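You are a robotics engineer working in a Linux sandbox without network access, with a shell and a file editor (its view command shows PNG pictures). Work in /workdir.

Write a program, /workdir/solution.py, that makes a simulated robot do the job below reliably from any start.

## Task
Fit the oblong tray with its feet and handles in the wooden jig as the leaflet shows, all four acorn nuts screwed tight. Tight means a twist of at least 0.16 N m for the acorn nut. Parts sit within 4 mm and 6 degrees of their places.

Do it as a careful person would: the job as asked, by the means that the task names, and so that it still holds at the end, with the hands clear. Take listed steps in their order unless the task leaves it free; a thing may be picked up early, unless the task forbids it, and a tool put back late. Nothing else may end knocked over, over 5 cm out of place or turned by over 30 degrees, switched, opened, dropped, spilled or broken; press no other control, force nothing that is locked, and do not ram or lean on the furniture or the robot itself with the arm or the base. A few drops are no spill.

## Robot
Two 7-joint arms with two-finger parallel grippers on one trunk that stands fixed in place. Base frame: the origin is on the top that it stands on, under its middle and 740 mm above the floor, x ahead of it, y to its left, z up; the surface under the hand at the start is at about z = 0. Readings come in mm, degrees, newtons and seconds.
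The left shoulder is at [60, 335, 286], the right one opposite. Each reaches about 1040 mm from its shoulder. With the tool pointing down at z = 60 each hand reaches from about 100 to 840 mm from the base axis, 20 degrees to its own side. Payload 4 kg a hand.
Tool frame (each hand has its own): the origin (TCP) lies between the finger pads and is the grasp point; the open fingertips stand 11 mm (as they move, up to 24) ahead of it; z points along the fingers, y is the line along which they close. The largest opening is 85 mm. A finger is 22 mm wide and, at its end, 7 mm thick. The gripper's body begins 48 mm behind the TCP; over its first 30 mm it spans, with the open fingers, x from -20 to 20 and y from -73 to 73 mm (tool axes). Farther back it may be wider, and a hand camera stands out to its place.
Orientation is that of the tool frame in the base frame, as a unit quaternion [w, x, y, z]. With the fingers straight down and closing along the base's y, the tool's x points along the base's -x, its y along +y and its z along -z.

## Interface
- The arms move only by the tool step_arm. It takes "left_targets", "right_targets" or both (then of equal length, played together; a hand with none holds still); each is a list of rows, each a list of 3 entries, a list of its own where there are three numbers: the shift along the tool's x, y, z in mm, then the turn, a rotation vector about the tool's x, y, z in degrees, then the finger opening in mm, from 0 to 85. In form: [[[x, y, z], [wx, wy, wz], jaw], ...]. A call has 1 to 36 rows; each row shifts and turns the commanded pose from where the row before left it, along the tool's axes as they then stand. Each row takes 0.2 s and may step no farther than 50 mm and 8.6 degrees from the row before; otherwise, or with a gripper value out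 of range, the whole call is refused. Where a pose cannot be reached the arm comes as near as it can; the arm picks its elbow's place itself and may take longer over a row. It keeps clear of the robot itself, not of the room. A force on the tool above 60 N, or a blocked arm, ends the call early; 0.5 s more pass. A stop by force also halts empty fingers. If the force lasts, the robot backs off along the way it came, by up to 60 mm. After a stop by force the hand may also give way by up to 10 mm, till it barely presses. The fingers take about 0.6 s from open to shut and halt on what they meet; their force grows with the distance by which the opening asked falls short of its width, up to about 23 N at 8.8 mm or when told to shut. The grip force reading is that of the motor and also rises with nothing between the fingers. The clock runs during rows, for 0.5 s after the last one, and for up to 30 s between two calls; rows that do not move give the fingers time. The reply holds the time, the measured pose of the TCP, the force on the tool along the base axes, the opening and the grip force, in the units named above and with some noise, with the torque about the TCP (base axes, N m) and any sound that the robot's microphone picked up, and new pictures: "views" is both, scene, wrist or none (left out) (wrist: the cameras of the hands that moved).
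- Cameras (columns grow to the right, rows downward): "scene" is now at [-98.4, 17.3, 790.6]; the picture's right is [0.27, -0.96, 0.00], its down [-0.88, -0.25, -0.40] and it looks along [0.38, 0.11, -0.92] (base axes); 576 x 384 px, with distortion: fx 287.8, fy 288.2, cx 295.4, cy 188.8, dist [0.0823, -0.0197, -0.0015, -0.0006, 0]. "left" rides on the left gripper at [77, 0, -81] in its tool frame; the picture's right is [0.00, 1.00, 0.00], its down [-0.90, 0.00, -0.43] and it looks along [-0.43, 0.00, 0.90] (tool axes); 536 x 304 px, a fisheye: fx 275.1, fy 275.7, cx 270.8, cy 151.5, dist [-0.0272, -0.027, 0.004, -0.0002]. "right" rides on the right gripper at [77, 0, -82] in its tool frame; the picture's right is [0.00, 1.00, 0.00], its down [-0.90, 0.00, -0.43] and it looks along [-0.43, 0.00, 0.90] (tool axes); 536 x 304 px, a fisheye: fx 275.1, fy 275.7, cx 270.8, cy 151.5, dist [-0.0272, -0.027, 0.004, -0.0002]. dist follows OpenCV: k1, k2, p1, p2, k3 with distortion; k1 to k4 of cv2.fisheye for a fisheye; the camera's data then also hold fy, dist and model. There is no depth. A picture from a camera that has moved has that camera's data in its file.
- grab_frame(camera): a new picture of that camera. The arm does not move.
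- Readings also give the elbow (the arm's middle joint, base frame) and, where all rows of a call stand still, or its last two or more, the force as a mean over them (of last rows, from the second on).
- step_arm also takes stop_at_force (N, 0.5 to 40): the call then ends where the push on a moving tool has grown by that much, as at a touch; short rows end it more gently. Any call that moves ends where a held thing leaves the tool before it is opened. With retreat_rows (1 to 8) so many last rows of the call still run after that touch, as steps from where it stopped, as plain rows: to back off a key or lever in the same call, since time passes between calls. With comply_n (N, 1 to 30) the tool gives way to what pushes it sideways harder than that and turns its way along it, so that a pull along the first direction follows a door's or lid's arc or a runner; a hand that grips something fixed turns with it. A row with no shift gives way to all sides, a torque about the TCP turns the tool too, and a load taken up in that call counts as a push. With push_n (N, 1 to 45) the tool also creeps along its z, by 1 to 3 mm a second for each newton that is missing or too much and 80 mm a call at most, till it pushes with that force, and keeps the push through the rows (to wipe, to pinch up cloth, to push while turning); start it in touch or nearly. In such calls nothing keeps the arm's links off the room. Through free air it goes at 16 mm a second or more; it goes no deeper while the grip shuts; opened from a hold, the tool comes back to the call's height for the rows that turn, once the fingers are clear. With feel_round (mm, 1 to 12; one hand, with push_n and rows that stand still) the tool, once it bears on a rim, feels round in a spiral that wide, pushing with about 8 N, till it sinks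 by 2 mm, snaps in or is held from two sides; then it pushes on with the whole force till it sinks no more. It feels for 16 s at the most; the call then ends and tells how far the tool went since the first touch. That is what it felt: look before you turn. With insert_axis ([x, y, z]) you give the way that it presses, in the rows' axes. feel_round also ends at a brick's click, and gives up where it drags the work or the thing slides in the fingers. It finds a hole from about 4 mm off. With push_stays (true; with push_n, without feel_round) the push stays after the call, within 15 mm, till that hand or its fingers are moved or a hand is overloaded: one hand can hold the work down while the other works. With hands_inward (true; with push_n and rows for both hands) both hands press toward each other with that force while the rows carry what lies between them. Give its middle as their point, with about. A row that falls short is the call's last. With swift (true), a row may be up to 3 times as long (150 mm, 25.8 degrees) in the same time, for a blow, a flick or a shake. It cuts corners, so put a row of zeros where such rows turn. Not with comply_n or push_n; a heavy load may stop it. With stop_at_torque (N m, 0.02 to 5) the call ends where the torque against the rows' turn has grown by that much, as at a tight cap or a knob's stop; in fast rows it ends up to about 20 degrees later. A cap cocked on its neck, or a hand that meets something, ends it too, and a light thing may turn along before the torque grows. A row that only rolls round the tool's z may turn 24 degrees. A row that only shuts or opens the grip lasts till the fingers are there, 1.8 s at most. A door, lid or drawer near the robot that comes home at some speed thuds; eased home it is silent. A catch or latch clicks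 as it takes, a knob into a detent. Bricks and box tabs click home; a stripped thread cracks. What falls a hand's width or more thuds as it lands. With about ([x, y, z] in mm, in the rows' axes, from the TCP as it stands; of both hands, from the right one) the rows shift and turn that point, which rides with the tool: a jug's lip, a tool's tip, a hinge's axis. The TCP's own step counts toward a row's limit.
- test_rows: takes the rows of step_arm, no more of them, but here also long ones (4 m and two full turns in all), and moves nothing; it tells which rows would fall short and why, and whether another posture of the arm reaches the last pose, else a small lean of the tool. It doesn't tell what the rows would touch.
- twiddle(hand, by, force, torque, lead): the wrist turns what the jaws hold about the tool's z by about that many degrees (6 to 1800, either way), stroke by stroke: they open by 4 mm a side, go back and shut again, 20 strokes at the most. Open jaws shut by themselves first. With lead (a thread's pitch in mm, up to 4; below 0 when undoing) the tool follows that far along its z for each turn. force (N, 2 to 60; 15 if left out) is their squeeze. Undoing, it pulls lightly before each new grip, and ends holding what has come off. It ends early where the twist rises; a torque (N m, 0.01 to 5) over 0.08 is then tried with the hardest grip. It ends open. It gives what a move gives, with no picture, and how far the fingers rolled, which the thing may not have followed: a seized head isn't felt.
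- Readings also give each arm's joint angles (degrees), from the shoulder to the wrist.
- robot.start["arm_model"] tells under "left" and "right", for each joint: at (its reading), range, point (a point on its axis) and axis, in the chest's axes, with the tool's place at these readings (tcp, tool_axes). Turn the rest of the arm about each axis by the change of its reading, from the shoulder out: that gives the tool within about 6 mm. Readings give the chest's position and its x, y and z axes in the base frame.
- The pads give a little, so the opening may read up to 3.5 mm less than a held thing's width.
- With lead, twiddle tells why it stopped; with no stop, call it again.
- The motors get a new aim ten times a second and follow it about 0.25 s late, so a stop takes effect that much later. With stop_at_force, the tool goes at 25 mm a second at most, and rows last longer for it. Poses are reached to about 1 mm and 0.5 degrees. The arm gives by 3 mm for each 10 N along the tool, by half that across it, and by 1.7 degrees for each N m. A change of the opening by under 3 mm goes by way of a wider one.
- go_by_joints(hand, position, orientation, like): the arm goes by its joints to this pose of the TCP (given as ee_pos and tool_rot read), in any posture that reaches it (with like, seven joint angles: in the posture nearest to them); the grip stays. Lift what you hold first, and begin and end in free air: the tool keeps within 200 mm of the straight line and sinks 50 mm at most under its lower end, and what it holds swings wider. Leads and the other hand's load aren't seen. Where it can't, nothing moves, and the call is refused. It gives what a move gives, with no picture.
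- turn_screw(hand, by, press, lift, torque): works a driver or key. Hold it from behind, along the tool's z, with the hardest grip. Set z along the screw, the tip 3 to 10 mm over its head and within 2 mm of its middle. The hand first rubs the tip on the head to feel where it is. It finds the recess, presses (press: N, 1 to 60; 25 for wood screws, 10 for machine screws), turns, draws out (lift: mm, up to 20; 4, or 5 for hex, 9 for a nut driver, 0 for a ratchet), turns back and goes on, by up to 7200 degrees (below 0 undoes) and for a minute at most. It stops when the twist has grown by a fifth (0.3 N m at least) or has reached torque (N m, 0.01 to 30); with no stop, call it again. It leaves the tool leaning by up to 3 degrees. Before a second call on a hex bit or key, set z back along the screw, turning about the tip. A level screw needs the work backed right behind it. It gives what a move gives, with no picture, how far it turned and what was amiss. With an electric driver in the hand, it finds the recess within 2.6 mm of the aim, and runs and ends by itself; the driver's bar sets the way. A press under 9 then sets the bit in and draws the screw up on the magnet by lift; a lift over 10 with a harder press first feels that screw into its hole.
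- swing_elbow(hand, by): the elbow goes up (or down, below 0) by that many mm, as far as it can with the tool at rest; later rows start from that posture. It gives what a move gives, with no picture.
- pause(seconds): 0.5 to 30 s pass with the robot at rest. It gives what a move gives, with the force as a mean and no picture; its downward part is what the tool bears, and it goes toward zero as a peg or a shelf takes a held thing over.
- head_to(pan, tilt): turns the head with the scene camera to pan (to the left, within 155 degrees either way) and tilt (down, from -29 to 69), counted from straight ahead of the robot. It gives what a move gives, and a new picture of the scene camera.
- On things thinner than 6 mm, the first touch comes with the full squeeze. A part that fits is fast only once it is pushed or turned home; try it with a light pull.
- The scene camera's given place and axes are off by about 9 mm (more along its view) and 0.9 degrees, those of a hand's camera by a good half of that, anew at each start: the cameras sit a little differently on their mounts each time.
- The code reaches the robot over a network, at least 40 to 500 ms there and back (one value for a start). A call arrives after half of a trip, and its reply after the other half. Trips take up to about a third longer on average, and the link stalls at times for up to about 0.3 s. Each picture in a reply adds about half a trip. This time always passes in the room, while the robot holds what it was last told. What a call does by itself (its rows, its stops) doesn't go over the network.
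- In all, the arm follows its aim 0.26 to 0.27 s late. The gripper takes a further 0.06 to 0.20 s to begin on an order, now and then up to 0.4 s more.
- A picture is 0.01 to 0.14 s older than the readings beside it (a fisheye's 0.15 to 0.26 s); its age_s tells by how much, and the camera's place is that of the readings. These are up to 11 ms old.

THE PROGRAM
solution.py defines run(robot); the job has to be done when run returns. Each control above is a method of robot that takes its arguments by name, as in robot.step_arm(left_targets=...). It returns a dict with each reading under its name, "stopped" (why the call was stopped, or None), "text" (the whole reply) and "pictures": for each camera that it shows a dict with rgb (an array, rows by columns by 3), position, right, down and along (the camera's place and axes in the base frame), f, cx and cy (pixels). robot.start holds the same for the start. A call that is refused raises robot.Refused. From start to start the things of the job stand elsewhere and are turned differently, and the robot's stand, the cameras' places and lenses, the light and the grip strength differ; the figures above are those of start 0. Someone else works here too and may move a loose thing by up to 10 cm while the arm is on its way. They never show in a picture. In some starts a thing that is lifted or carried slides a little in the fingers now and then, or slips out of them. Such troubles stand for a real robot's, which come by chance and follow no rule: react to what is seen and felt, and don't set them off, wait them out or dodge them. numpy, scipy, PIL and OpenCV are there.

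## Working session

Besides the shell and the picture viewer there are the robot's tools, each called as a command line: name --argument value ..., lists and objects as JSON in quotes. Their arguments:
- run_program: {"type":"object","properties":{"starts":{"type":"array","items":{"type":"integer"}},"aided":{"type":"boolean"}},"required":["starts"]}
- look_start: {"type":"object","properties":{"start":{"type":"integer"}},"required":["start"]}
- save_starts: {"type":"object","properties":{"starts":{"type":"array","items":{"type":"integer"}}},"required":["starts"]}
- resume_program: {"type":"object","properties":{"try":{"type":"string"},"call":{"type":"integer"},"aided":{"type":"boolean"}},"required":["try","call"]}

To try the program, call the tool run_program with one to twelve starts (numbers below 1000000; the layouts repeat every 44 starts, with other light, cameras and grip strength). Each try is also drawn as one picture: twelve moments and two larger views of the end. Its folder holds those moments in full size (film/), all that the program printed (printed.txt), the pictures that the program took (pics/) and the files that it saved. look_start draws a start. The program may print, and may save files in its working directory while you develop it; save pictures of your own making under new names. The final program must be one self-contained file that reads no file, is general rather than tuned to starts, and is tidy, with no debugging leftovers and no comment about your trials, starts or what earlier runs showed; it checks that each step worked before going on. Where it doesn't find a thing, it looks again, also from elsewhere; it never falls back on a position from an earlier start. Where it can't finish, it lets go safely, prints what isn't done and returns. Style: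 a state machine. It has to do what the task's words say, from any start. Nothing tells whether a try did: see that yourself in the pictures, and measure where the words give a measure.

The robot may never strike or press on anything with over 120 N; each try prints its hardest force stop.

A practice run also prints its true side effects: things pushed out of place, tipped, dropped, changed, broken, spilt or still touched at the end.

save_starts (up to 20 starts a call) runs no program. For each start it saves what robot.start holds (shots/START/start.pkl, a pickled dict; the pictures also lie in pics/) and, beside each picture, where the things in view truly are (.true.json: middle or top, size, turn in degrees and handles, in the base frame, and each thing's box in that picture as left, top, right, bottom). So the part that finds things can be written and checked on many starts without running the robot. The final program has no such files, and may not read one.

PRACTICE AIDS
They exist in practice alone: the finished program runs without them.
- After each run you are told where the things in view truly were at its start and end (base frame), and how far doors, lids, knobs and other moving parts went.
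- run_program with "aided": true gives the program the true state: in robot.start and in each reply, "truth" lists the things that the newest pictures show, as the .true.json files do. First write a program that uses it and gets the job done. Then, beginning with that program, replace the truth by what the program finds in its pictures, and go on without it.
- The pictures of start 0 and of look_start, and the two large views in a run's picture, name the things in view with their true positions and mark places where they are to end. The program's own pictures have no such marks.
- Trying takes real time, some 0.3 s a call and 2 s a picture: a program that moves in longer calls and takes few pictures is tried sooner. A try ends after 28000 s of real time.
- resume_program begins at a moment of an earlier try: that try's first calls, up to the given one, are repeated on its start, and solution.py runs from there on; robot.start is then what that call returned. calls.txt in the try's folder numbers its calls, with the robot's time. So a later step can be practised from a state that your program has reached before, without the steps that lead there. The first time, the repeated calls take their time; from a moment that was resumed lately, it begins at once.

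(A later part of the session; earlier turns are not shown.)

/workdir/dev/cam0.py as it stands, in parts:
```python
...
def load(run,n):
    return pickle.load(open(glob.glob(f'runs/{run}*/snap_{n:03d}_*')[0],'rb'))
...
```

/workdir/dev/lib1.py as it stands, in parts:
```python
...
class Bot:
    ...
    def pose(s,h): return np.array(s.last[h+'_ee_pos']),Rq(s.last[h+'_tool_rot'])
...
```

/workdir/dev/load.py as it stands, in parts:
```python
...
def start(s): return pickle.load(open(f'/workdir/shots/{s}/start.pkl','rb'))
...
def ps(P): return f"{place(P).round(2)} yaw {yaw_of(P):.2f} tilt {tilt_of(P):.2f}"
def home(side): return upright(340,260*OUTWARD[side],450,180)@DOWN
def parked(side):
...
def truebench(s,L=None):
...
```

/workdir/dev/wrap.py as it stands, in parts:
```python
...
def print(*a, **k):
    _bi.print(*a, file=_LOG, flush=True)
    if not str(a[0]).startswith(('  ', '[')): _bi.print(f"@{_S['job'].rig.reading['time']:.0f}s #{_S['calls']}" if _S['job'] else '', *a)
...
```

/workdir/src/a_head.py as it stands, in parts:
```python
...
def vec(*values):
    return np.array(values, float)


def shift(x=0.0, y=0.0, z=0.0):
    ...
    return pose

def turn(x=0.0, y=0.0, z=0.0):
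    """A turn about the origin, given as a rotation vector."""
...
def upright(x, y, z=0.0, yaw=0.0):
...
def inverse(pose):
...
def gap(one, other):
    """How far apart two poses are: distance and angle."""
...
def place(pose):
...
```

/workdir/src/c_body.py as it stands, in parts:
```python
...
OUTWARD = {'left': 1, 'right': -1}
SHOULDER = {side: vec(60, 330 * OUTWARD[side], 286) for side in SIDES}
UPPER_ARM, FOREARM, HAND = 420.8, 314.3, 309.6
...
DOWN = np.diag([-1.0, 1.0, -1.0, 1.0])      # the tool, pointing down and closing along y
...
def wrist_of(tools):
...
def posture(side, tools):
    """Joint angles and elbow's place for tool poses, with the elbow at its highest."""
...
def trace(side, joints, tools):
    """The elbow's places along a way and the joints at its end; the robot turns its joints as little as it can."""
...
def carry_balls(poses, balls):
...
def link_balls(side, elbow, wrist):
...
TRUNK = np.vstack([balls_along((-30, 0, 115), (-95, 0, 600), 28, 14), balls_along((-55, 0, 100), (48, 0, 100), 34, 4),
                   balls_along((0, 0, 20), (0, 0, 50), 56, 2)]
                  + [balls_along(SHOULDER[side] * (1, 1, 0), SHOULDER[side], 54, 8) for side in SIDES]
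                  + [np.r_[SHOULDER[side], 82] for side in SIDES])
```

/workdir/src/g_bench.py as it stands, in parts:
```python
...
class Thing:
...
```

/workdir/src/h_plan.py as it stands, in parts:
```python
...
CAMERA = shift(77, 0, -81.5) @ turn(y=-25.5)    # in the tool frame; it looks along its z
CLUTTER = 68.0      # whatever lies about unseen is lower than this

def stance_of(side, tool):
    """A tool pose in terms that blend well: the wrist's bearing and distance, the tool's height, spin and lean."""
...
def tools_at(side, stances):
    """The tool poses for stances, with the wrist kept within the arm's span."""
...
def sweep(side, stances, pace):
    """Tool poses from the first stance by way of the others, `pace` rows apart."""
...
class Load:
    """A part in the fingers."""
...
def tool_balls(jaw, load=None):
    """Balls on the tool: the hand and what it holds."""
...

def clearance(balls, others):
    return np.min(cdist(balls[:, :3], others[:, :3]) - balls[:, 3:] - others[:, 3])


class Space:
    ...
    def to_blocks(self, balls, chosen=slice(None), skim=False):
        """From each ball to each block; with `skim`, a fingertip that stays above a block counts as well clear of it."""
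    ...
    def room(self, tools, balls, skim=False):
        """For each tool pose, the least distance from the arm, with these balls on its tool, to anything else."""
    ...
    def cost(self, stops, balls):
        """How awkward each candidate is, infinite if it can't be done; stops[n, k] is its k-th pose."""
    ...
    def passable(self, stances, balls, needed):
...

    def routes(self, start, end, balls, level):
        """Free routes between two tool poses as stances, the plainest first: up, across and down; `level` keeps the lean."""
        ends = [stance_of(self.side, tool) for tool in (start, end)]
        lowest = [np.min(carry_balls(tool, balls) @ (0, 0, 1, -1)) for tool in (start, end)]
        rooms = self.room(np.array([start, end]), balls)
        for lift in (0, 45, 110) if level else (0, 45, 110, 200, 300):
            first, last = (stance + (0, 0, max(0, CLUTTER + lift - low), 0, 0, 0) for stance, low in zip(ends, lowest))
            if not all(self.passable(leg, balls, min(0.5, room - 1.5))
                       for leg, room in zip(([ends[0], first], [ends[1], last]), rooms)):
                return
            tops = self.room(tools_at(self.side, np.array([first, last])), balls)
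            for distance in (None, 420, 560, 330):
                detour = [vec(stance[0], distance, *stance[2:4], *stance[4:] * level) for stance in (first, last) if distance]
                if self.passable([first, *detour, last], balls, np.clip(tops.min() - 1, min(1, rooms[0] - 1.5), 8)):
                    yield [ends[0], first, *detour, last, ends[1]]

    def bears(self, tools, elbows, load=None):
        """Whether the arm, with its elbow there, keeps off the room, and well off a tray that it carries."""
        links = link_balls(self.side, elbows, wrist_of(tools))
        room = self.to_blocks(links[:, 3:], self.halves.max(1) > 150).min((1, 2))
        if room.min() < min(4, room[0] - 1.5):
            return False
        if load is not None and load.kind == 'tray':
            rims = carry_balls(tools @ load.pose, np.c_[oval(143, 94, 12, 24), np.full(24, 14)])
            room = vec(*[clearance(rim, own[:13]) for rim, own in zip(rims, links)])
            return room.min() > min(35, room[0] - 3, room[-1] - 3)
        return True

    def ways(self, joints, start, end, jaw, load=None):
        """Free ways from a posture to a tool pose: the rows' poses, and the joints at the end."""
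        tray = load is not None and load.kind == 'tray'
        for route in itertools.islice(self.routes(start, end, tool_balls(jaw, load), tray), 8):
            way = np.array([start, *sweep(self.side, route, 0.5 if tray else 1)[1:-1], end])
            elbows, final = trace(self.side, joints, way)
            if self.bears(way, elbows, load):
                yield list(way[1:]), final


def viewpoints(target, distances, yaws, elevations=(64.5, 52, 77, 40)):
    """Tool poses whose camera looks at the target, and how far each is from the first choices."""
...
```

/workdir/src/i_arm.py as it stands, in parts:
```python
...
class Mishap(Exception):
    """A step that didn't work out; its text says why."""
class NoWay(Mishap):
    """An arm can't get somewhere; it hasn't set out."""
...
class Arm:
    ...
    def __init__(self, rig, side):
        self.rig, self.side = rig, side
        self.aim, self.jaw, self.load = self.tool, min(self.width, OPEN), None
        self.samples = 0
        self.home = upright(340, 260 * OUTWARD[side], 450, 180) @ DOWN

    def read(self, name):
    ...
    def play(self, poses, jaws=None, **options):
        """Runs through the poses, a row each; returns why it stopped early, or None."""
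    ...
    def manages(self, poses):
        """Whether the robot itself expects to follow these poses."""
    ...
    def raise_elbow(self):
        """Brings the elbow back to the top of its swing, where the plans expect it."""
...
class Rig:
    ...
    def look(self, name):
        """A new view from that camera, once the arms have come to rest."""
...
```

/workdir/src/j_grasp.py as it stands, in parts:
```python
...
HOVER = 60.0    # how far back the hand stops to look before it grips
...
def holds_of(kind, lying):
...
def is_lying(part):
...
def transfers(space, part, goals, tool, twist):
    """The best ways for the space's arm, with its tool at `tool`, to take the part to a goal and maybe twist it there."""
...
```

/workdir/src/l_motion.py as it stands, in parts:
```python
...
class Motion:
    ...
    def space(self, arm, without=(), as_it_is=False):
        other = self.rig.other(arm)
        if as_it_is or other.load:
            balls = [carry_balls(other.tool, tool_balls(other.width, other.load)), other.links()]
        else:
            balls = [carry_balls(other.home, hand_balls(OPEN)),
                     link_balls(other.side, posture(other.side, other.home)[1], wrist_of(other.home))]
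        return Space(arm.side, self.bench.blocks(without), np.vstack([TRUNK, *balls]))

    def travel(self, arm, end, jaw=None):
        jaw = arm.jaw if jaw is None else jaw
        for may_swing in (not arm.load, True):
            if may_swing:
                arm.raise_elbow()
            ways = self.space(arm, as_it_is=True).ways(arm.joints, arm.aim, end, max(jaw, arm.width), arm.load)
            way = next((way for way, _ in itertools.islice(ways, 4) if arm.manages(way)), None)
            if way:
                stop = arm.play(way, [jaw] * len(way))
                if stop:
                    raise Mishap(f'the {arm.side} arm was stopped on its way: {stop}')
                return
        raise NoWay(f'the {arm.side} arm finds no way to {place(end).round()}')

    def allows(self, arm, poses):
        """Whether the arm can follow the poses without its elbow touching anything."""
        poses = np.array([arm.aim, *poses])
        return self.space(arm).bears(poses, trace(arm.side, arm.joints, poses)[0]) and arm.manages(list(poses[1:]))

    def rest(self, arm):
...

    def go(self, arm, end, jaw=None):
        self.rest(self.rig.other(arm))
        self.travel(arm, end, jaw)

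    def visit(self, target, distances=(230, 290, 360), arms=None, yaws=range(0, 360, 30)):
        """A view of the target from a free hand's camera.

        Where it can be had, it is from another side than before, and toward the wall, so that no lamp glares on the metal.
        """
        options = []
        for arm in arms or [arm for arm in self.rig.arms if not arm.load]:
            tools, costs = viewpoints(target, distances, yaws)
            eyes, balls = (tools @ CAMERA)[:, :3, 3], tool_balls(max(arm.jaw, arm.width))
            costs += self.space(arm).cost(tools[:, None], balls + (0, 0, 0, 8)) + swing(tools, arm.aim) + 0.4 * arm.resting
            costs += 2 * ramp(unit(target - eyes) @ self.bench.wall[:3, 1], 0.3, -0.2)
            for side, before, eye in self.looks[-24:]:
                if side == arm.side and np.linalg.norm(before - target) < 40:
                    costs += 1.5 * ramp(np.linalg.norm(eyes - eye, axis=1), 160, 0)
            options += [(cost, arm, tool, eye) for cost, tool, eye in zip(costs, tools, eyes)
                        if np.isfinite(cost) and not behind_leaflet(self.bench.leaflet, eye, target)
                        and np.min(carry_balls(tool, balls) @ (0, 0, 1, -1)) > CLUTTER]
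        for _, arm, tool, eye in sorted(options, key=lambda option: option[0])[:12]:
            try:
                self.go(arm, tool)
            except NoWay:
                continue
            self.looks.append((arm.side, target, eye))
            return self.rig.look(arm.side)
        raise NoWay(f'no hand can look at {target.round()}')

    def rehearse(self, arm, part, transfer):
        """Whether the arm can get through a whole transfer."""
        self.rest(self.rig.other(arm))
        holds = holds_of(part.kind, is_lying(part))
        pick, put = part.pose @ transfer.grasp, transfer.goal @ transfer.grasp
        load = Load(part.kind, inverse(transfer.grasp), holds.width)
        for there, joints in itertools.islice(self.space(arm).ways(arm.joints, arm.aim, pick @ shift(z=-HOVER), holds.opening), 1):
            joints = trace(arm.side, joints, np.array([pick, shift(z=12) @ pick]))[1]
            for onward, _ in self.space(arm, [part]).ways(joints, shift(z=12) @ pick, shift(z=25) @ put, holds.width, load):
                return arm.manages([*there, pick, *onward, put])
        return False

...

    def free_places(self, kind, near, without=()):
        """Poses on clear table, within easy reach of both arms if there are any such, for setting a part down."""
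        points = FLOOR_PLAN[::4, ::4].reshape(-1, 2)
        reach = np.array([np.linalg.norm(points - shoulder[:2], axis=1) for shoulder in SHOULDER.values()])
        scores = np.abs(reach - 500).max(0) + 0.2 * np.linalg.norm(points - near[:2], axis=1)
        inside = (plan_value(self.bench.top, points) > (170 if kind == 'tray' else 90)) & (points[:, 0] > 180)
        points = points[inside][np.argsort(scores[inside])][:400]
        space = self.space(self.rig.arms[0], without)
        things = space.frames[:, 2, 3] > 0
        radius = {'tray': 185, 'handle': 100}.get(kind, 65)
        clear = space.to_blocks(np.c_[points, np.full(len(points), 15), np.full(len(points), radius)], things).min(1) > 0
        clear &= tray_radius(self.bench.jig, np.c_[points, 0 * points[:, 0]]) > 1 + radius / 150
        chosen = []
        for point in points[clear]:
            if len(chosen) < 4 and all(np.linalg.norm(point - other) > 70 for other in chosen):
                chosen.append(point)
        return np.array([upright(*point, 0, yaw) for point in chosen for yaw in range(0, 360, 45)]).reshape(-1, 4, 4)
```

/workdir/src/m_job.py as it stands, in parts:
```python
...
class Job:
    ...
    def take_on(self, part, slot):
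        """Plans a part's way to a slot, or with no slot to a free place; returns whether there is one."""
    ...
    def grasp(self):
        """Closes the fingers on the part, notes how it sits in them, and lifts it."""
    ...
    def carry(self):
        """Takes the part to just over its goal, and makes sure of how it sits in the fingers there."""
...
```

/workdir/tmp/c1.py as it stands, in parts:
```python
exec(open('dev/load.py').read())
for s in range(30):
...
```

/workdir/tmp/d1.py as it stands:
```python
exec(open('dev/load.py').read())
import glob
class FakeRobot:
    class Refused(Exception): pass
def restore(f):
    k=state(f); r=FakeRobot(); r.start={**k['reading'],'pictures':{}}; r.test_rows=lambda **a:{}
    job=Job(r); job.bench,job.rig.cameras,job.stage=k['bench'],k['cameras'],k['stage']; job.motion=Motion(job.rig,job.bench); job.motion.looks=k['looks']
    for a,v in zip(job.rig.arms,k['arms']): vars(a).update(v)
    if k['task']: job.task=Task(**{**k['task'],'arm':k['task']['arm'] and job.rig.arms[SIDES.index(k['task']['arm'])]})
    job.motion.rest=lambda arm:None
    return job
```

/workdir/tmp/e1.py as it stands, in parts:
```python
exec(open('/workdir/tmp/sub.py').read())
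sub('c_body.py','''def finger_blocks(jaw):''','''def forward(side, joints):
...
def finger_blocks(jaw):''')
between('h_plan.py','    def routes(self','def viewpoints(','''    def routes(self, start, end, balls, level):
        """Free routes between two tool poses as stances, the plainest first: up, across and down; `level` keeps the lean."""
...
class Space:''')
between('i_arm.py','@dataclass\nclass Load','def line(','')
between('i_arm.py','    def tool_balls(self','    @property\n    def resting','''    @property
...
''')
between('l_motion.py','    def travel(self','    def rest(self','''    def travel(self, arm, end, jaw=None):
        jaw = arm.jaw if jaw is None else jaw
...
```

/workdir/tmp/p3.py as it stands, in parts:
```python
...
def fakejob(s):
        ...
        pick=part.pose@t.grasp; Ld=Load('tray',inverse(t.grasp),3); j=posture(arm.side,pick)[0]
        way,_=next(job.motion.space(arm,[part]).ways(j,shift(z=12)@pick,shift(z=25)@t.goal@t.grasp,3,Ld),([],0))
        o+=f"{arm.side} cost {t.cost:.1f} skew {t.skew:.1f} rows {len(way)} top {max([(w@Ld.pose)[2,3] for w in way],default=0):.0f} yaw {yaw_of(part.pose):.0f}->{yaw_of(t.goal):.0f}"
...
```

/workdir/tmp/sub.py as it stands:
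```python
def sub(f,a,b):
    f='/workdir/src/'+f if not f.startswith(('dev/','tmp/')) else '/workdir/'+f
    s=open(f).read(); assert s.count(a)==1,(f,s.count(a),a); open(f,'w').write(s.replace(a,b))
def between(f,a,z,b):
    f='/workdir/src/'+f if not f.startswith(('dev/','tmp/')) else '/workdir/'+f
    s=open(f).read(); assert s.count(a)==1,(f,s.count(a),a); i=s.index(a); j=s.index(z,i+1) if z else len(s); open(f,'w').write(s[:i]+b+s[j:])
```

```bash
cd /workdir; python3 - <<'E'
exec(open('/workdir/tmp/sub.py').read())
sub('h_plan.py',"for distance in (None, 420, 560, 330):","for distance in (None, 420, 560, 330, 200):")
sub('i_arm.py',"self.home = upright(340, 260 * OUTWARD[side], 450, 180) @ DOWN","self.home = shift(300, 305 * OUTWARD[side], 830) @ turn(y=-35) @ turn(z=180) @ DOWN @ shift(z=HAND)")
sub('l_motion.py',"np.vstack([TRUNK, *balls]))","np.vstack([TRUNK, np.vstack(balls) + (0, 0, 0, 20)]))")
sub('dev/load.py',"def home(side): return upright(340,260*OUTWARD[side],450,180)@DOWN","def home(side): return shift(300, 305 * OUTWARD[side], 830) @ turn(y=-35) @ turn(z=180) @ DOWN @ shift(z=HAND)")
E
cat > tmp/p4.py <<'E'
import sys; sys.argv=sys.argv[:1]
exec(open('tmp/p3.py').read())
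print(ps(home('left')),posture('left',home('left')),posture('right',home('right')))
job=fakejob(15); b=job.bench; part=Thing('foot',upright(-74,-35,0,-167),1); b.loose.append(part)
for goal in (b.slots[0],None):
    ok=job.take_on(part,goal); print(ok)
    if ok: t=job.task.transfer; print(t.side,t.cost,t.skew,ps(part.pose@t.grasp@DOWN))
for arm in job.rig.arms:
    tools,costs=viewpoints(vec(-74,-35,24),(200,250,300),range(0,360,30)); balls=tool_balls(40)
    costs=costs+job.motion.space(arm).cost(tools[:,None],balls+(0,0,0,8))
    for i in np.argsort(costs)[:12]:
        if np.isfinite(costs[i]): print('  view',round(costs[i],1),(tools[i]@CAMERA)[:3,3].round(), bool(next(job.motion.space(arm).ways(arm.joints,arm.aim,tools[i],40),None)))
print([ (s,round(-np.max(carry(inverse(truebench(s,L).wall),list(SHOULDER.values()))[:,1]))) for s in range(30)])
E
python3 tmp/p4.py
```

```text
[477.58 305.   576.39] yaw -0.00 tilt 145.00 (array([ 5.95, -6.38,  0.  , 72.78,  3.47, 78.76, -5.56]), array([ 13.53, 334.84, 704.2 ])) (array([ 5.95, -6.38,  0.  , 72.78,  3.47, 78.76, -5.56]), array([  13.53, -334.84,  704.2 ]))
False
False
  view 1.3 [-207.   42.  221.] False
  view 1.3 [   3. -168.  221.] True
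  view 1.5 [-227.  -35.  153.] False
  view 1.5 [   3. -168.  153.] True
  view 2.1 [-234.   57.  260.] False
  view 2.1 [-166.  125.  260.] False
  view 2.1 [  86. -127.  260.] True
  view 2.1 [  18. -195.  260.] True
  view 2.1 [-259.  -35.  260.] False
  view 2.1 [111. -35. 260.] True
  view 2.2 [  59. -112.  221.] True
  view 2.3 [-266.  -35.  185.] False
  view 0.9 [-181.  -97.  182.] False
  view 1.0 [-136. -142.  182.] False
  view 1.3 [-228.  -35.  221.] False
  view 1.3 [-207. -112.  221.] False
  view 1.3 [-151. -168.  221.] False
  view 1.5 [-227.  -35.  153.] False
  view 1.5 [-207. -112.  153.] False
  view 1.5 [ -74. -189.  221.] False
  view 1.7 [-151. -168.  153.] False
  view 2.1 [-259.  -35.  260.] False
  view 2.1 [  86. -127.  260.] True
  view 2.1 [111. -35. 260.] True
[(0, 765), (1, 89), (2, 740), (3, 728), (4, 135), (5, 148), (6, 739), (7, 102), (8, 105), (9, 763), (10, 159), (11, 129), (12, 701), (13, 113), (14, 723), (15, 145), (16, 747), (17, 669), (18, 741), (19, 770), (20, 139), (21, 145), (22, 680), (23, 163), (24, 731), (25, 93), (26, 788), (27, 692), (28, 752), (29, 112)]
```

```bash
cd /workdir; cat > tmp/p5.py <<'E'
import sys; sys.argv=sys.argv[:1]
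exec(open('tmp/p3.py').read())
job=fakejob(15); b=job.bench; part=Thing('foot',upright(-74,-35,0,-167),1); b.loose.append(part)
arm=job.rig.arms[1]; sp=job.motion.space(arm)
T=transfers(job.motion.space(arm,[part]),part,job.motion.free_places('foot',place(part.pose),[part]),arm.aim,False)
for t in T[:8]:
    hv=part.pose@t.grasp@shift(z=-HOVER); st=stance_of('right',hv); B=tool_balls(38)
    print(round(t.cost,1),st.round(),posture('right',hv)[0].round(),'room',sp.room(hv[None],B).round())
    for lift in (0,45,110):
        low=np.min(carry_balls(hv,B)@(0,0,1,-1)); l=st+(0,0,max(0,CLUTTER+lift-low),0,0,0); print('   lift',lift,sp.room(tools_at('right',l[None]),B).round(),sp.passable([st,l],B,0.5),end=' ')
        for d in (200,230,260):
            v2=vec(l[0],d,l[2],l[3],0,0); v1=vec(-20,d,l[2],l[3],0,0)
            print([round(sp.room(sweep('right',r,0.3),B).min()) for r in ([l,v2],[v2,v1])],sp.passable([l,v2,v1],B,3),end=' ')
        print()
E
python3 tmp/p5.py
```

```text
1.6 [138. 308.  92.  95.  -0. -20.] [138.  25.   0. 130.  39.  33.  51.] room [16.]
   lift 0 [16.] True [16, -46] False [16, -46] False [16, -46] False 
   lift 45 [16.] True [16, -46] False [16, -46] False [16, -46] False 
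   lift 110 [16.] True [16, -22] False [16, -22] False [16, -22] False 
2.0 [146. 365.  87. 118.   0. -30.] [146.  33.   0. 121.  37.  47.  32.] room [20.]
   lift 0 [18.] True [18, -46] False [18, -46] False [18, -46] False 
   lift 45 [19.] True [19, -46] False [19, -46] False [19, -46] False 
   lift 110 [34.] True [34, -22] False [34, -22] False [34, -22] False 
2.2 [149. 319.  87. 106.  -0. -30.] [149.  30.   0. 130.  48.  40.  31.] room [25.]
   lift 0 [23.] True [23, -46] False [23, -46] False [23, -46] False 
   lift 45 [24.] True [24, -46] False [24, -46] False [24, -46] False 
   lift 110 [38.] True [38, -22] False [38, -22] False [38, -22] False 
2.8 [137. 341.  92. 109.  -0. -20.] [137.  27.   0. 125.  31.  39.  45.] room [11.]
   lift 0 [10.] True [10, -46] False [10, -46] False [10, -46] False 
   lift 45 [11.] True [11, -46] False [11, -46] False [11, -46] False 
   lift 110 [15.] True [15, -22] False [15, -22] False [15, -22] False 
3.1 [147. 443.  81. 134.   0. -40.] [147.  43.   0. 107.  31.  63.  23.] room [23.]
   lift 0 [19.] True [19, -46] False [19, -46] False [19, -46] False 
   lift 45 [22.] True [22, -46] False [22, -46] False [22, -46] False 
   lift 110 [36.] True [36, -22] False [36, -22] False [36, -22] False 
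3.2 [153. 393.  81. 125.   0. -40.] [153.  40.   0. 117.  40.  56.  23.] room [29.]
   lift 0 [25.] True [25, -46] False [25, -46] False [25, -46] False 
   lift 45 [28.] True [28, -46] False [28, -46] False [28, -46] False 
   lift 110 [42.] True [42, -22] False [42, -22] False [42, -22] False 
3.4 [147. 443.  81. 314.  -0.  40.] [ 147.   43.    0.  107.   31.   63. -157.] room [23.]
   lift 0 [19.] True [19, -46] False [19, -46] False [19, -46] False 
   lift 45 [22.] True [22, -46] False [22, -46] False [22, -46] False 
   lift 110 [28.] True [28, -22] False [28, -22] False [28, -22] False 
3.4 [138. 274.  92.  80.   0. -20.] [138.  22.   0. 136.  50.  26.  55.] room [20.]
   lift 0 [20.] True [20, -46] False [20, -46] False [20, -46] False 
   lift 45 [20.] True [20, -46] False [20, -46] False [20, -46] False 
   lift 110 [17.] True [17, -22] False [17, -22] False [17, -22] False 
```

```bash
cd /workdir; python3 - <<'E'
exec(open('/workdir/tmp/sub.py').read())
between('h_plan.py',"    def routes(self, start, end, balls, level):","    def bears(self",'''    def routes(self, start, end, balls, level, may_wind):
        """Free routes between two tool poses as stances, the plainest first: up, across and down; `level` keeps the lean."""
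        ends = [stance_of(self.side, tool) for tool in (start, end)]
        rooms, crossings = self.room(np.array([start, end]), balls), []
        for lift in (0, 45, 110) if level else (0, 45, 110, 200, 300):
            first, last = (stance + (0, 0, max(0, CLUTTER + lift - lowest(tool, balls)), 0, 0, 0)
                           for stance, tool in zip(ends, (start, end)))
            if not all(self.passable(leg, balls, min(0.5, room - 1.5))
                       for leg, room in zip(([ends[0], first], [ends[1], last]), rooms)):
                break
            margin = max(self.room(tools_at(self.side, np.array([first, last])), balls).min() - 1, min(1, rooms[0] - 1.5))
            crossings.append((first, last, min(margin, 20)))
            for distance in (None, 420, 560, 330):
                detour = [vec(stance[0], distance, *stance[2:4], *stance[4:] * level) for stance in (first, last) if distance]
                if self.passable([first, *detour, last], balls, min(margin, 8)):
                    yield [ends[0], first, *detour, last, ends[1]]
        for seed, (first, last, margin) in enumerate(crossings[:3] if may_wind and not level else []):
            route = self.winding(first, last, balls, margin, np.random.default_rng(seed))
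            if route:
                yield [ends[0], *route, ends[1]]

    def winding(self, first, last, balls, margin, random):
        """A route round whatever stands between two stances, from trees of short steps that grow out of both; or None."""
        low = np.minimum(first, last) - (25, 250, 0, 60, 20, 20)
        high = np.maximum(first, last) + (25, 150, 150, 60, 20, 20)
        trees = [[first]], [[last]]

        def nearest(tree, stance):
            distances = np.linalg.norm((np.array([route[-1] for route in tree]) - stance) * (6, 1, 1, 1.5, 4, 4), axis=1)
            return tree[distances.argmin()], distances.min()

        for number in range(160):
            own, other = trees[::(-1) ** number]
            aim = random.uniform(low, high)
            route, distance = nearest(own, aim)
            step = route[-1] + (aim - route[-1]) * min(1, 160 / distance)
            if lowest(tools_at(self.side, step[None])[0], balls) > CLUTTER and self.passable([route[-1], step], balls, margin):
                own.append(route + [step])
                onward = nearest(other, step)[0]
                if self.passable([step, onward[-1]], balls, margin):
                    return (own[-1] + onward[::-1])[::(-1) ** number]
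        return None

''')
sub('h_plan.py',"def clearance(balls, others):",'''def lowest(tool, balls):
    return np.min(carry_balls(tool, balls) @ (0, 0, 1, -1))


def clearance(balls, others):''')
sub('h_plan.py',"def ways(self, joints, start, end, jaw, load=None):","def ways(self, joints, start, end, jaw, load, may_wind):")
sub('h_plan.py',"for route in itertools.islice(self.routes(start, end, tool_balls(jaw, load), tray), 8):","for route in self.routes(start, end, tool_balls(jaw, load), tray, may_wind):")
between('l_motion.py',"    def travel(self","    def allows(",'''    def travel(self, arm, end, jaw=None, may_wind=True):
        jaw = arm.jaw if jaw is None else jaw
        for may_swing in (not arm.load, True):
            if may_swing:
                arm.raise_elbow()
            ways = self.space(arm, as_it_is=True).ways(arm.joints, arm.aim, end, max(jaw, arm.width), arm.load, may_wind)
            way = next((way for way, _ in itertools.islice(ways, 8 if may_wind else 3) if arm.manages(way)), None)
            if way:
                stop = arm.play(way, [jaw] * len(way))
                if stop:
                    raise Mishap(f'the {arm.side} arm was stopped on its way: {stop}')
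                return
        raise NoWay(f'the {arm.side} arm finds no way to {place(end).round()}')

''')
sub('l_motion.py','''    def go(self, arm, end, jaw=None):
        self.rest(self.rig.other(arm))
        self.travel(arm, end, jaw)''','''    def go(self, arm, end, jaw=None, may_wind=True):
        self.rest(self.rig.other(arm))
        self.travel(arm, end, jaw, may_wind)''')
sub('l_motion.py',"and np.min(carry_balls(tool, balls) @ (0, 0, 1, -1)) > CLUTTER]","and lowest(tool, balls) > CLUTTER]")
sub('l_motion.py','''        for _, arm, tool, eye in sorted(options, key=lambda option: option[0])[:12]:
            try:
                self.go(arm, tool)
            except NoWay:
                continue
            self.looks.append((arm.side, target, eye))
            return self.rig.look(arm.side)
''','''        options.sort(key=lambda option: option[0])
        for may_wind, count in ((False, 12), (True, 2)):
            for _, arm, tool, eye in options[:count]:
                with suppress(NoWay):
                    self.go(arm, tool, may_wind=may_wind)
                    self.looks.append((arm.side, target, eye))
                    return self.rig.look(arm.side)
''')
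between('l_motion.py',"    def rehearse(self","    def free_places(",'''    def rehearse(self, arm, part, transfer, may_wind):
        """Whether the arm can get through a whole transfer."""
        self.rest(self.rig.other(arm))
        holds = holds_of(part.kind, is_lying(part))
        pick, put = part.pose @ transfer.grasp, transfer.goal @ transfer.grasp
        hover, lifted = pick @ shift(z=-HOVER), shift(z=12) @ pick
        there, joints = next(self.space(arm).ways(arm.joints, arm.aim, hover, holds.opening, None, may_wind), (None, None))
        if not there:
            return False
        joints = trace(arm.side, joints, np.array([pick, lifted]))[1]
        load = Load(part.kind, inverse(transfer.grasp), holds.width)
        onward, _ = next(self.space(arm, [part]).ways(joints, lifted, shift(z=25) @ put, holds.width, load, may_wind), (None, None))
        return bool(onward) and arm.manages([*there, pick, *onward, put])

    def plan(self, part, goals, twist=False, most_skew=np.inf):
        """A transfer of the part to one of the goals that has been rehearsed, or None."""
        options = [(arm, [transfer for transfer in transfers(self.space(arm, [part]), part, goals, arm.aim, twist)
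                          if transfer.skew <= most_skew]) for arm in self.rig.arms]
        options.sort(key=lambda option: option[1][0].cost + 0.4 * option[0].resting if option[1] else 0)
        for (may_wind, count), (arm, ways) in itertools.product(((False, 10), (True, 4)), options):
            failed = []
            arm.raise_elbow()
            for transfer in ways:
                if len(failed) < count and all(gap(transfer.grasp, grasp)[1] > 17 for grasp in failed):
                    if self.rehearse(arm, part, transfer, may_wind):
                        return transfer
                    failed.append(transfer.grasp)
        return None

''')
sub('tmp/p3.py',"t.goal@t.grasp,3,Ld)","t.goal@t.grasp,3,Ld,False)")
E
cat > tmp/p4.py <<'E'
import sys; sys.argv=sys.argv[:1]
exec(open('tmp/p3.py').read())
job=fakejob(15); b=job.bench; part=Thing('foot',upright(-74,-35,0,-167),1); b.loose.append(part)
for goal in (b.slots[0],None):
    t0=time.time(); ok=job.take_on(part,goal); print(ok,time.time()-t0)
    if ok:
        t=job.task.transfer; arm=job.task.arm; print(t.side,t.cost,t.skew,ps(part.pose@t.grasp@DOWN))
        for r in job.motion.space(arm).routes(arm.aim,part.pose@t.grasp@shift(z=-60),tool_balls(38),False,True): print(np.array(r).round(),len(sweep(arm.side,r,1)))
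E
python3 tmp/p4.py
```

```text
False 1.3617908954620361
False 9.07924747467041
```

```bash
cd /workdir; cat > tmp/p5.py <<'E'
import sys; sys.argv=sys.argv[:1]
exec(open('tmp/p3.py').read())
job=fakejob(15); b=job.bench; part=Thing('foot',upright(-74,-35,0,-167),1); b.loose.append(part)
arm=job.rig.arms[1]; sp=job.motion.space(arm)
T=transfers(job.motion.space(arm,[part]),part,job.motion.free_places('foot',place(part.pose),[part]),arm.aim,False)
t=T[0]; hv=part.pose@t.grasp@shift(z=-HOVER); st=stance_of('right',hv); B=tool_balls(38); print(st, stance_of('right',arm.aim))
for z in (100,200,300):
  for spin in (90,180,270):
    print('z',z,'spin',spin)
    for d in (200,240,280,330,420,500):
        S=np.array([[bb,d,z,spin,0,0] for bb in range(0,150,10)],float); Ts=tools_at('right',S); J=posture('right',Ts)[0]
        print(' ',d,sp.room(Ts,B).round().astype(int),np.hypot(*(wrist_of(Ts[0])-SHOULDER['right'])[:2]).round(),J[0].round())
E
python3 tmp/p5.py
```

```text
[137.9  308.26  91.88  94.9   -0.   -20.  ] [  5.95 241.3  576.39 185.95  -0.    35.  ]
z 100 spin 90
  200 [-21  -7  12  42  62  48  48  34  29  27  26  32  59  79  79] 224.0 [  0.  13.   0. 143.   0.  24.  90.]
  240 [-20  -6  17  48  62  48  48  36  30  12  15  17  47  72  79] 240.0 [  0.  14.   0. 140.   0.  25.  90.]
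  280 [-20  -4  30  66  62  48  48  58  25 -15 -15 -16  12  50  79] 280.0 [  0.  18.   0. 134.   0.  28.  90.]
  330 [-19   0  46  35  59  61  62  57  26 -26 -36 -54 -19  37  79] 330.0 [  0.  23.   0. 125.   0.  32.  90.]
  420 [-19  15  32  26  59  59  62  79  46  12   1 -54 -31  27  79] 420.0 [  0.  31.   0. 109.   0.  41.  90.]
  500 [-19  29  68  59  59  57  48  79  32  31  11 -52 -36  23  79] 500.0 [ 0. 39.  0. 92.  0. 49. 90.]
z 100 spin 180
  200 [-22 -18   5  36  57  49  48  31  33  28   9  -3  20  59  79] 224.0 [  0.  13.   0. 143.   0.  24.   0.]
  240 [-22 -18  10  43  54  48  48  38  39  30  -1 -16   9  55  79] 240.0 [  0.  14.   0. 140.   0.  25.   0.]
  280 [-22 -17  22  62  57  48  48  46  11   4 -23 -36  -5  50  79] 280.0 [  0.  18.   0. 134.   0.  28.   0.]
  330 [-22 -11  38  50  59  60  69  46  -5 -27 -35 -54 -19  37  79] 330.0 [  0.  23.   0. 125.   0.  32.   0.]
  420 [-22   4  27  27  56  59  61  79  56  36   5 -54 -31  27  79] 420.0 [  0.  31.   0. 109.   0.  41.   0.]
  500 [-22  18  64  59  59  57  51  72  22  -5  11 -52 -36  23  79] 500.0 [ 0. 39.  0. 92.  0. 49.  0.]
z 100 spin 270
  200 [-22 -19  -2  34  62  48  48  34  29  27  26  32  42  49  78] 224.0 [  0.  13.   0. 143.   0.  24. -90.]
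  240 [-22 -19   3  42  62  48  48  36  30  12  15  17  26  37  71] 240.0 [  0.  14.   0. 140.   0.  25. -90.]
  280 [-22 -19  15  60  62  48  48  60  25 -15 -15 -16 -13  18  61] 280.0 [  0.  18.   0. 134.   0.  28. -90.]
  330 [-22 -19  31  35  59  61  62  78  26 -15 -29 -54 -36   9  67] 330.0 [  0.  23.   0. 125.   0.  32. -90.]
  420 [-22  -6  32  26  59  59  62  79  46  12   4 -54 -31  27  79] 420.0 [  0.  31.   0. 109.   0.  41. -90.]
  500 [-22   8  68  59  59  57  48  79  59  31  11 -52 -36  23  79] 500.0 [  0.  39.   0.  92.   0.  49. -90.]
z 200 spin 90
  200 [-3 26 54 58 55 50 45 42 40 39 40 42 45 50 56] 200.0 [  0.  -6.   0. 135.   0.  52.  90.]
  240 [-3 31 63 83 83 82 82 81 63 38 32 18 44 71 83] 240.0 [  0.  -1.   0. 130.   0.  51.  90.]
  280 [ -2  38  76  92  94  96  97  92  45  13  -6 -20  13  46  90] 280.0 [  0.   5.   0. 124.   0.  51.  90.]
  330 [ -1  46  92 101 105 109 112 104  45 -13 -32 -49 -25  28  85] 330.0 [  0.  11.   0. 116.   0.  53.  90.]
  420 [  0  61 106 115 123 130 136 131  88  38   1 -43 -37  21  80] 420.0 [  0.  22.   0. 101.   0.  58.  90.]
  500 [  1  75 114 127 138 139 137  85  32  16  19 -43 -36  19  78] 500.0 [ 0. 31.  0. 85.  0. 64. 90.]
z 200 spin 180
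  200 [-16  13  43  62  55  50  45  42  40  39  38  21  41  50  56] 200.0 [  0.  -6.   0. 135.   0.  52.   0.]
  240 [-15  20  56  83  83  82  82  81  81  50   8 -19   8  48  83] 240.0 [  0.  -1.   0. 130.   0.  51.   0.]
  280 [-15  27  68  92  94  96  97  93  62  37 -11 -34 -12  43  90] 280.0 [  0.   5.   0. 124.   0.  51.   0.]
  330 [-14  35  84 101 105 109 112  93  55  20 -30 -49 -25  28  85] 330.0 [  0.  11.   0. 116.   0.  53.   0.]
  420 [-13  50 106 115 123 130 136 130  85  56  15 -43 -37  21  80] 420.0 [  0.  22.   0. 101.   0.  58.   0.]
  500 [-12  64 114 127 138 139 138 108  24 -23  17 -43 -36  19  78] 500.0 [ 0. 31.  0. 85.  0. 64.  0.]
z 200 spin 270
  200 [-3  3 36 58 55 50 45 42 40 39 40 42 45 50 56] 200.0 [  0.  -6.   0. 135.   0.  52. -90.]
  240 [-3 10 49 83 83 82 82 81 80 67 33 18 32 38 67] 240.0 [  0.  -1.   0. 130.   0.  51. -90.]
  280 [ -2  17  62  92  94  96  97  98  66  46   9 -20  -6  14  52] 280.0 [  0.   5.   0. 124.   0.  51. -90.]
  330 [ -1  25  77 101 105 109 112 104  65  31 -23 -49 -32  -4  55] 330.0 [  0.  11.   0. 116.   0.  53. -90.]
  420 [  0  40 106 115 123 130 136 131  88  67  14 -43 -37  21  80] 420.0 [  0.  22.   0. 101.   0.  58. -90.]
  500 [ -1  54 114 127 138 139 137 121  56  16  19 -43 -36  19  78] 500.0 [  0.  31.   0.  85.   0.  64. -90.]
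z 300 spin 90
  200 [ 43  67  50  34  19   7  -3 -11 -16 -17 -15 -11  -3   7  20] 200.0 [  0. -14.   0. 120.   0.  74.  90.]
  240 [43 75 65 55 47 39 33 29 26 25 26 23 34 40 47] 240.0 [  0.  -8.   0. 115.   0.  73.  90.]
  280 [ 44  82  79  76  73  71  69  68  57  23  -5 -15  13  43  74] 280.0 [  0.  -3.   0. 111.   0.  72.  90.]
  330 [ 45  88  90  92  93  95  96  97  58   2 -36 -45 -30  21  77] 330.0 [  0.   4.   0. 104.   0.  72.  90.]
  420 [ 46  94 101 108 114 119 124 127 108  47  -2 -35 -36  23  81] 420.0 [ 0. 16.  0. 89.  0. 75. 90.]
  500 [ 47  98 110 122 132 117 106  92  36  16  26 -30 -32  24  82] 500.0 [ 0. 27.  0. 73.  0. 81. 90.]
z 300 spin 180
  200 [ 30  60  50  34  19   7  -3 -11 -16 -17 -15 -11  -3   7  20] 200.0 [  0. -14.   0. 120.   0.  74.   0.]
  240 [ 30  66  65  55  47  39  33  29  26  25  18 -10   5  40  47] 240.0 [  0.  -8.   0. 115.   0.  73.   0.]
  280 [ 31  73  79  76  73  71  69  68  67  46   1 -33 -25  33  74] 280.0 [  0.  -3.   0. 111.   0.  72.   0.]
  330 [ 32  81  90  92  93  95  96  97  89  31 -19 -45 -30  21  77] 330.0 [  0.   4.   0. 104.   0.  72.   0.]
  420 [ 33  94 101 108 114 119 124 127  91  57  25 -35 -36  23  81] 420.0 [ 0. 16.  0. 89.  0. 75.  0.]
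  500 [ 34  98 110 122 132 117 106 118  31 -22  11 -30 -32  24  82] 500.0 [ 0. 27.  0. 73.  0. 81.  0.]
z 300 spin 270
  200 [ 43  67  50  34  19   7  -3 -11 -16 -17 -15 -11  -3   7  20] 200.0 [  0. -14.   0. 120.   0.  74. -90.]
  240 [43 75 65 55 47 39 33 29 26 25 26 23 34 37 47] 240.0 [  0.  -8.   0. 115.   0.  73. -90.]
  280 [ 44  82  79  76  73  71  69  68  67  57  20 -15  -2   7  47] 280.0 [  0.  -3.   0. 111.   0.  72. -90.]
  330 [ 45  88  90  92  93  95  96  97  97  45  -7 -45 -45 -12  44] 330.0 [  0.   4.   0. 104.   0.  72. -90.]
  420 [ 46  94 101 108 114 119 124 127 120  81  23 -35 -36  22  79] 420.0 [  0.  16.   0.  89.   0.  75. -90.]
  500 [ 47  98 110 122 132 117 106 129  59  16  26 -30 -32  24  82] 500.0 [  0.  27.   0.  73.   0.  81. -90.]
```

```bash
cd /workdir; B=$(ls -d bak/src_* | tail -1); cp $B/l_motion.py src/l_motion.py; cp $B/h_plan.py src/h_plan.py; python3 - <<'E'
exec(open('/workdir/tmp/sub.py').read())
sub('l_motion.py',"np.vstack([TRUNK, *balls]))","np.vstack([TRUNK, np.vstack(balls) + (0, 0, 0, 20)]))")
sub('l_motion.py',"and np.min(carry_balls(tool, balls) @ (0, 0, 1, -1)) > CLUTTER]","and lowest(tool, balls) > CLUTTER]")
sub('h_plan.py',"def clearance(balls, others):",'''def lowest(tool, balls):
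    return np.min(carry_balls(tool, balls) @ (0, 0, 1, -1))


def clearance(balls, others):''')
between('h_plan.py',"    def routes(self, start, end, balls, level):","    def bears(self",'''    def detours(self, first, last, level):
        """Stances to pass between two others: none, nearer in or further out, or tucked in past the camera's mast."""
        yield []
        for distance in (420, 560, 330):
            yield [vec(stance[0], distance, *stance[2:4], *stance[4:] * level) for stance in (first, last)]
        inward = -OUTWARD[self.side]
        behind = [inward * stance[0] > MAST_BEARING for stance in (first, last)]
        for spin in (90, 270) if behind[0] != behind[1] and not level else ():
            yield [vec(inward * (MAST_BEARING + (33 if end else -40)), 220, 200, spin, 0, 0) for end in behind]

    def routes(self, start, end, balls, level):
        """Free routes between two tool poses as stances, the plainest first: up, across and down; `level` keeps the lean."""
        ends = [stance_of(self.side, tool) for tool in (start, end)]
        rooms = self.room(np.array([start, end]), balls)
        for lift in (0, 45, 110) if level else (0, 45, 110, 200, 300):
            first, last = (stance + (0, 0, max(0, CLUTTER + lift - lowest(tool, balls)), 0, 0, 0)
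                           for stance, tool in zip(ends, (start, end)))
            if not all(self.passable(leg, balls, min(0.5, room - 1.5))
                       for leg, room in zip(([ends[0], first], [ends[1], last]), rooms)):
                return
            tops = self.room(tools_at(self.side, np.array([first, last])), balls)
            for detour in self.detours(first, last, level):
                if self.passable([first, *detour, last], balls, np.clip(tops.min() - 1, min(1, rooms[0] - 1.5), 8)):
                    yield [ends[0], first, *detour, last, ends[1]]

''')
sub('h_plan.py',"CLUTTER = 68.0 ","MAST_BEARING = 107.0                            # from a shoulder, inward\nCLUTTER = 68.0 ")
sub('tmp/p3.py',"t.goal@t.grasp,3,Ld,False)","t.goal@t.grasp,3,Ld)")
sub('tmp/p4.py',"tool_balls(38),False,True)","tool_balls(38),False)")
E
grep -n "clearance(rim" src/h_plan.py; python3 tmp/p4.py
```

```text
176:            room = vec(*[clearance(rim, own[:13]) for rim, own in zip(rims, links)])
False 1.1653025150299072
False 2.758385181427002
```

```bash
cd /workdir; cat > tmp/p5.py <<'E'
import sys; sys.argv=sys.argv[:1]
exec(open('tmp/p3.py').read())
job=fakejob(15); b=job.bench; part=Thing('foot',upright(-74,-35,0,-167),1); b.loose.append(part)
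arm=job.rig.arms[1]; sp=job.motion.space(arm)
T=transfers(job.motion.space(arm,[part]),part,job.motion.free_places('foot',place(part.pose),[part]),arm.aim,False)
t=T[0]; hv=part.pose@t.grasp@shift(z=-HOVER); st=stance_of('right',hv); B=tool_balls(38); s0=stance_of('right',arm.aim)
for d in list(sp.detours(s0,st,False))[4:]:
    r=[s0,*d,st]; print(np.array(r).round())
    for a,c in zip(r,r[1:]):
        W=sweep('right',[a,c],0.7); J=posture('right',W)[0]; print(sp.room(W,B).round(),J.min(0).round(),J.max(0).round(),sp.passable([a,c],B,8))
for r in sp.routes(arm.aim,hv,B,False):
    way=np.array([arm.aim,*sweep('right',r,1)[1:-1],hv]); el,j=trace('right',arm.joints,way); print(len(way),sp.bears(way,el),j.round())
    links=link_balls('right',el,wrist_of(way)); print(sp.to_blocks(links[:,3:],sp.halves.max(1)>150).min((1,2)).round())
E
python3 tmp/p5.py
```

```text
[[  6. 241. 576. 186.  -0.  35.]
 [ 67. 220. 200.  90.   0.   0.]
 [140. 220. 200.  90.   0.   0.]
 [138. 308.  92.  95.  -0. -20.]]
[81. 78. 76. 73. 71. 68. 65. 62. 58. 55. 52. 49. 46. 43. 40. 37. 35. 33. 31. 29. 28. 28. 28. 28. 30. 32. 34. 38. 42. 48. 55. 62.] [  6. -11.   0.  73. -12.  51.  -6.] [ 67.  -3.   0. 132.   3.  79.  90.] True
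[62. 62. 61. 61. 57. 50. 50. 42. 38. 43. 55. 65. 66. 68. 70.] [ 67.  -3.   0. 132.   0.  51.  90.] [140.  -3.   0. 132.   0.  51.  90.] True
[70. 87. 82. 65. 51. 30. 16.] [138.  -3.   0. 130.   0.  33.  51.] [140.  25.   0. 133.  39.  51.  90.] True
[[  6. 241. 576. 186.  -0.  35.]
 [ 67. 220. 200. 270.   0.   0.]
 [140. 220. 200. 270.   0.   0.]
 [138. 308.  92.  95.  -0. -20.]]
[81. 76. 72. 66. 61. 55. 50. 45. 40. 36. 32. 30. 28. 28. 29. 31. 36. 42. 51. 62.] [  6. -11.   0.  73.   0.  51. -90.] [ 67.  -3.   0. 132.  14.  79.  -6.] True
[62. 62. 61. 61. 60. 60. 53. 42. 38. 43. 53. 49. 53. 63. 70.] [ 67.  -3.   0. 132.   0.  51. -90.] [140.  -3.   0. 132.   0.  51. -90.] True
[70. 73. 73. 72. 73. 75. 78. 80. 80. 80. 82. 83. 85. 87. 90. 93. 93. 93. 92. 91. 90. 85. 79. 73. 67. 62. 57. 48. 41. 34. 27. 20. 16. 16.] [138.  -3.   0. 130.  -5.  33. -90.] [140.  25.   0. 133.  39.  51.  51.] True
39 True [107.  30. -41. 130.  58.  48.  30.]
[ 81.  78.  76.  73.  70.  66.  63.  59.  56.  53.  50.  47.  45.  43.  41.  40.  40.  41.  43.  46.  51.  57.  66.  63.  61.  59.  57.  55.  52.  49.  46.  42.  37.  90. 123. 139. 151. 161. 162.]
48 False [ 89.  50. -77. 130.  69.  76.  14.]
[ 81.  78.  76.  74.  72.  70.  68.  66.  65.  64.  63.  64.  66.  72.  70.  66.  62.  56.  50.  42.  33.  22.   9.  -4.  16.  38.  65.  95. 112. 119. 127. 135. 142. 149. 156. 162. 168. 173. 178.
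 183. 187. 191. 195. 198. 201. 204. 207. 207.]
39 True [105.  31. -44. 130.  59.  50.  29.]
[ 81.  78.  76.  73.  70.  66.  63.  59.  56.  53.  50.  47.  45.  43.  41.  40.  40.  41.  43.  46.  51.  57.  66.  63.  61.  59.  57.  55.  52.  49.  46.  42.  37.  89. 121. 138. 150. 157. 164.]
49 False [ 89.  51. -78. 130.  70.  77.  14.]
[ 81.  78.  76.  74.  72.  70.  68.  66.  65.  64.  63.  64.  66.  72.  70.  66.  62.  56.  50.  42.  33.  22.   9.  -4.  14.  33.  54.  80.  98. 109. 117. 124. 131. 138. 145. 151. 156. 162. 167.
 172. 176. 181. 185. 188. 192. 195. 199. 203. 208.]
40 True [104.  32. -46. 130.  59.  51.  28.]
[ 81.  78.  76.  73.  70.  66.  63.  59.  56.  53.  50.  47.  45.  43.  41.  40.  40.  41.  43.  46.  51.  57.  66.  63.  61.  59.  57.  55.  52.  49.  46.  42.  37.  73. 100. 118. 130. 142. 155.
 167.]
50 False [ 91.  44. -69. 130.  67.  68.  18.]
[ 81.  78.  76.  74.  72.  70.  68.  66.  65.  64.  63.  64.  66.  72.  70.  66.  62.  56.  50.  42.  33.  22.   9.  -4.  11.  26.  40.  54.  68.  82.  89.  95. 100. 105. 111. 116. 122. 127. 132.
 137. 142. 146. 151. 155. 160. 164. 168. 176. 186. 195.]
42 True [102.  33. -49. 130.  60.  52.  27.]
[ 81.  78.  76.  73.  70.  66.  63.  59.  56.  53.  50.  47.  45.  43.  41.  40.  40.  41.  43.  46.  51.  57.  66.  63.  61.  59.  57.  55.  52.  49.  46.  42.  37.  43.  61.  86.  99. 112. 128.
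 142. 156. 169.]
52 False [102.  33. -49. 130.  60.  52.  26.]
[ 81.  78.  76.  74.  72.  70.  68.  66.  65.  64.  63.  64.  66.  72.  70.  66.  62.  56.  50.  42.  33.  22.   9.  -4.   7.  16.  24.  31.  37.  42.  47.  52.  57.  61.  66.  70.  75.  80.  84.
  87.  89.  91.  93.  95.  97.  99. 101. 113. 128. 143. 157. 169.]
47 True [102.  33. -49. 130.  60.  52.  26.]
[ 81.  78.  76.  73.  70.  66.  63.  59.  56.  53.  50.  47.  45.  43.  41.  40.  40.  41.  43.  46.  51.  57.  66.  63.  61.  59.  57.  55.  52.  49.  46.  42.  37.  19.  16.  21.  31.  47.  70.
  81.  92. 103. 117. 131. 145. 158. 170.]
55 False [109.  30. -39. 130.  57.  47.  31.]
[ 81.  78.  76.  74.  72.  70.  68.  66.  65.  64.  63.  64.  66.  72.  70.  66.  62.  56.  50.  42.  33.  22.   9.  -4.   2.   6.   9.  12.  14.  17.  19.  22.  25.  27.  30.  34.  37.  41.  44.
  48.  52.  56.  60.  65.  69.  74.  79.  82.  90.  98. 109. 121. 135. 148. 159.]
```

```bash
cd /workdir; cat >> tmp/p5.py <<'E'
print('onward')
pick=part.pose@t.grasp; put=t.goal@t.grasp; Ld=Load('foot',inverse(t.grasp),22.5); sp=job.motion.space(arm,[part]); B=tool_balls(22.5,Ld); lifted=shift(z=12)@pick
print(sp.room(np.array([lifted,shift(z=25)@put]),B), ps(t.goal), stance_of('right',put))
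for j0 in (trace('right',vec(107,30,-41,130,58,48,30),np.array([pick,lifted]))[1],posture('right',lifted)[0]):
  for r in sp.routes(lifted,shift(z=25)@put,B,False):
    way=np.array([lifted,*sweep('right',r,1)[1:-1],shift(z=25)@put]); el,j=trace('right',j0,way)
    links=link_balls('right',el,wrist_of(way)); print(len(way),sp.bears(way,el),j.round(),sp.to_blocks(links[:,3:],sp.halves.max(1)>150).min().round())
e=stance_of('right',lifted)
for lift in (0,45,110):
    f=e+(0,0,CLUTTER+lift-lowest(lifted,B),0,0,0); W=sweep('right',[e,f],0.3); print(sp.room(W,B).round(), posture('right',W)[0][[0,-1]].round())
E
python3 tmp/p5.py | sed -n '/onward/,$p'
```

```text
onward
[ 8.61 25.62] [208.  -8.   0.] yaw 90.00 tilt 0.00 [ 77.34 426.75  35.5  137.34  -0.   -20.  ]
[ 9.  4.  2. -1. -5. -9.] [[134.  32.   0. 133.  54.  25.  38.]
 [134.  23.   0. 130.  38.  34.  56.]]
[  9.   4.   2.  -1.  -5.  -8. -11.  -9.  -4.  -1.] [[134.  32.   0. 133.  54.  25.  38.]
 [134.  16.   0. 127.  31.  42.  65.]]
[  9.   4.   2.  -1.  -5.  -9. -11.  -8.  -3.  -1.  -0.  -2.  -4.  -3.  -4.] [[134.  32.   0. 133.  54.  25.  38.]
 [134.   8.   0. 120.  25.  54.  74.]]
```

```bash
cd /workdir; python3 - <<'E'
exec(open('/workdir/tmp/sub.py').read())
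between('h_plan.py',"    def routes(self, start, end, balls, level):","    def bears(self",'''    def way_out(self, tool, balls, height):
        """The stance to which the tool can rise, straight up or else along its fingers, to clear that height; or None."""
        stance, rise = stance_of(self.side, tool), max(0, height - lowest(tool, balls))
        needed = min(0.5, self.room(tool[None], balls)[0] - 1.5)
        ends = stance + (0, 0, rise, 0, 0, 0), stance_of(self.side, tool @ shift(z=rise / min(tool[2, 2], -0.5)))
        return next((end for end in ends if self.passable([stance, end], balls, needed)), None)

    def routes(self, start, end, balls, level):
        """Free routes between two tool poses as stances, the plainest first: up, across and down; `level` keeps the lean."""
        least = min(1, self.room(start[None], balls)[0] - 1.5)
        for lift in (0, 45, 110) if level else (0, 45, 110, 200, 300):
            first, last = (self.way_out(tool, balls, CLUTTER + lift) for tool in (start, end))
            if first is None or last is None:
                return
            tops = self.room(tools_at(self.side, np.array([first, last])), balls)
            for detour in self.detours(first, last, level):
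                if self.passable([first, *detour, last], balls, np.clip(tops.min() - 1, least, 8)):
                    yield [stance_of(self.side, start), first, *detour, last, stance_of(self.side, end)]

''')
E
python3 tmp/p4.py | head -12
```

```text
True 0.6892127990722656
right 1.6691658357711545 0.6400000000000001 [-76.26 -37.11  35.5 ] yaw 43.00 tilt 20.00
[[  6. 241. 576. 186.  -0.  35.]
 [  6. 241. 576. 186.  -0.  35.]
 [ 67. 220. 200.  90.   0.   0.]
 [140. 220. 200.  90.   0.   0.]
 [138. 308.  93.  95.  -0. -20.]
 [138. 308.  92.  95.  -0. -20.]] 39
[[  6. 241. 576. 186.  -0.  35.]
 [  6. 241. 576. 186.  -0.  35.]
 [ 67. 220. 200. 270.   0.   0.]
 [140. 220. 200. 270.   0.   0.]
```

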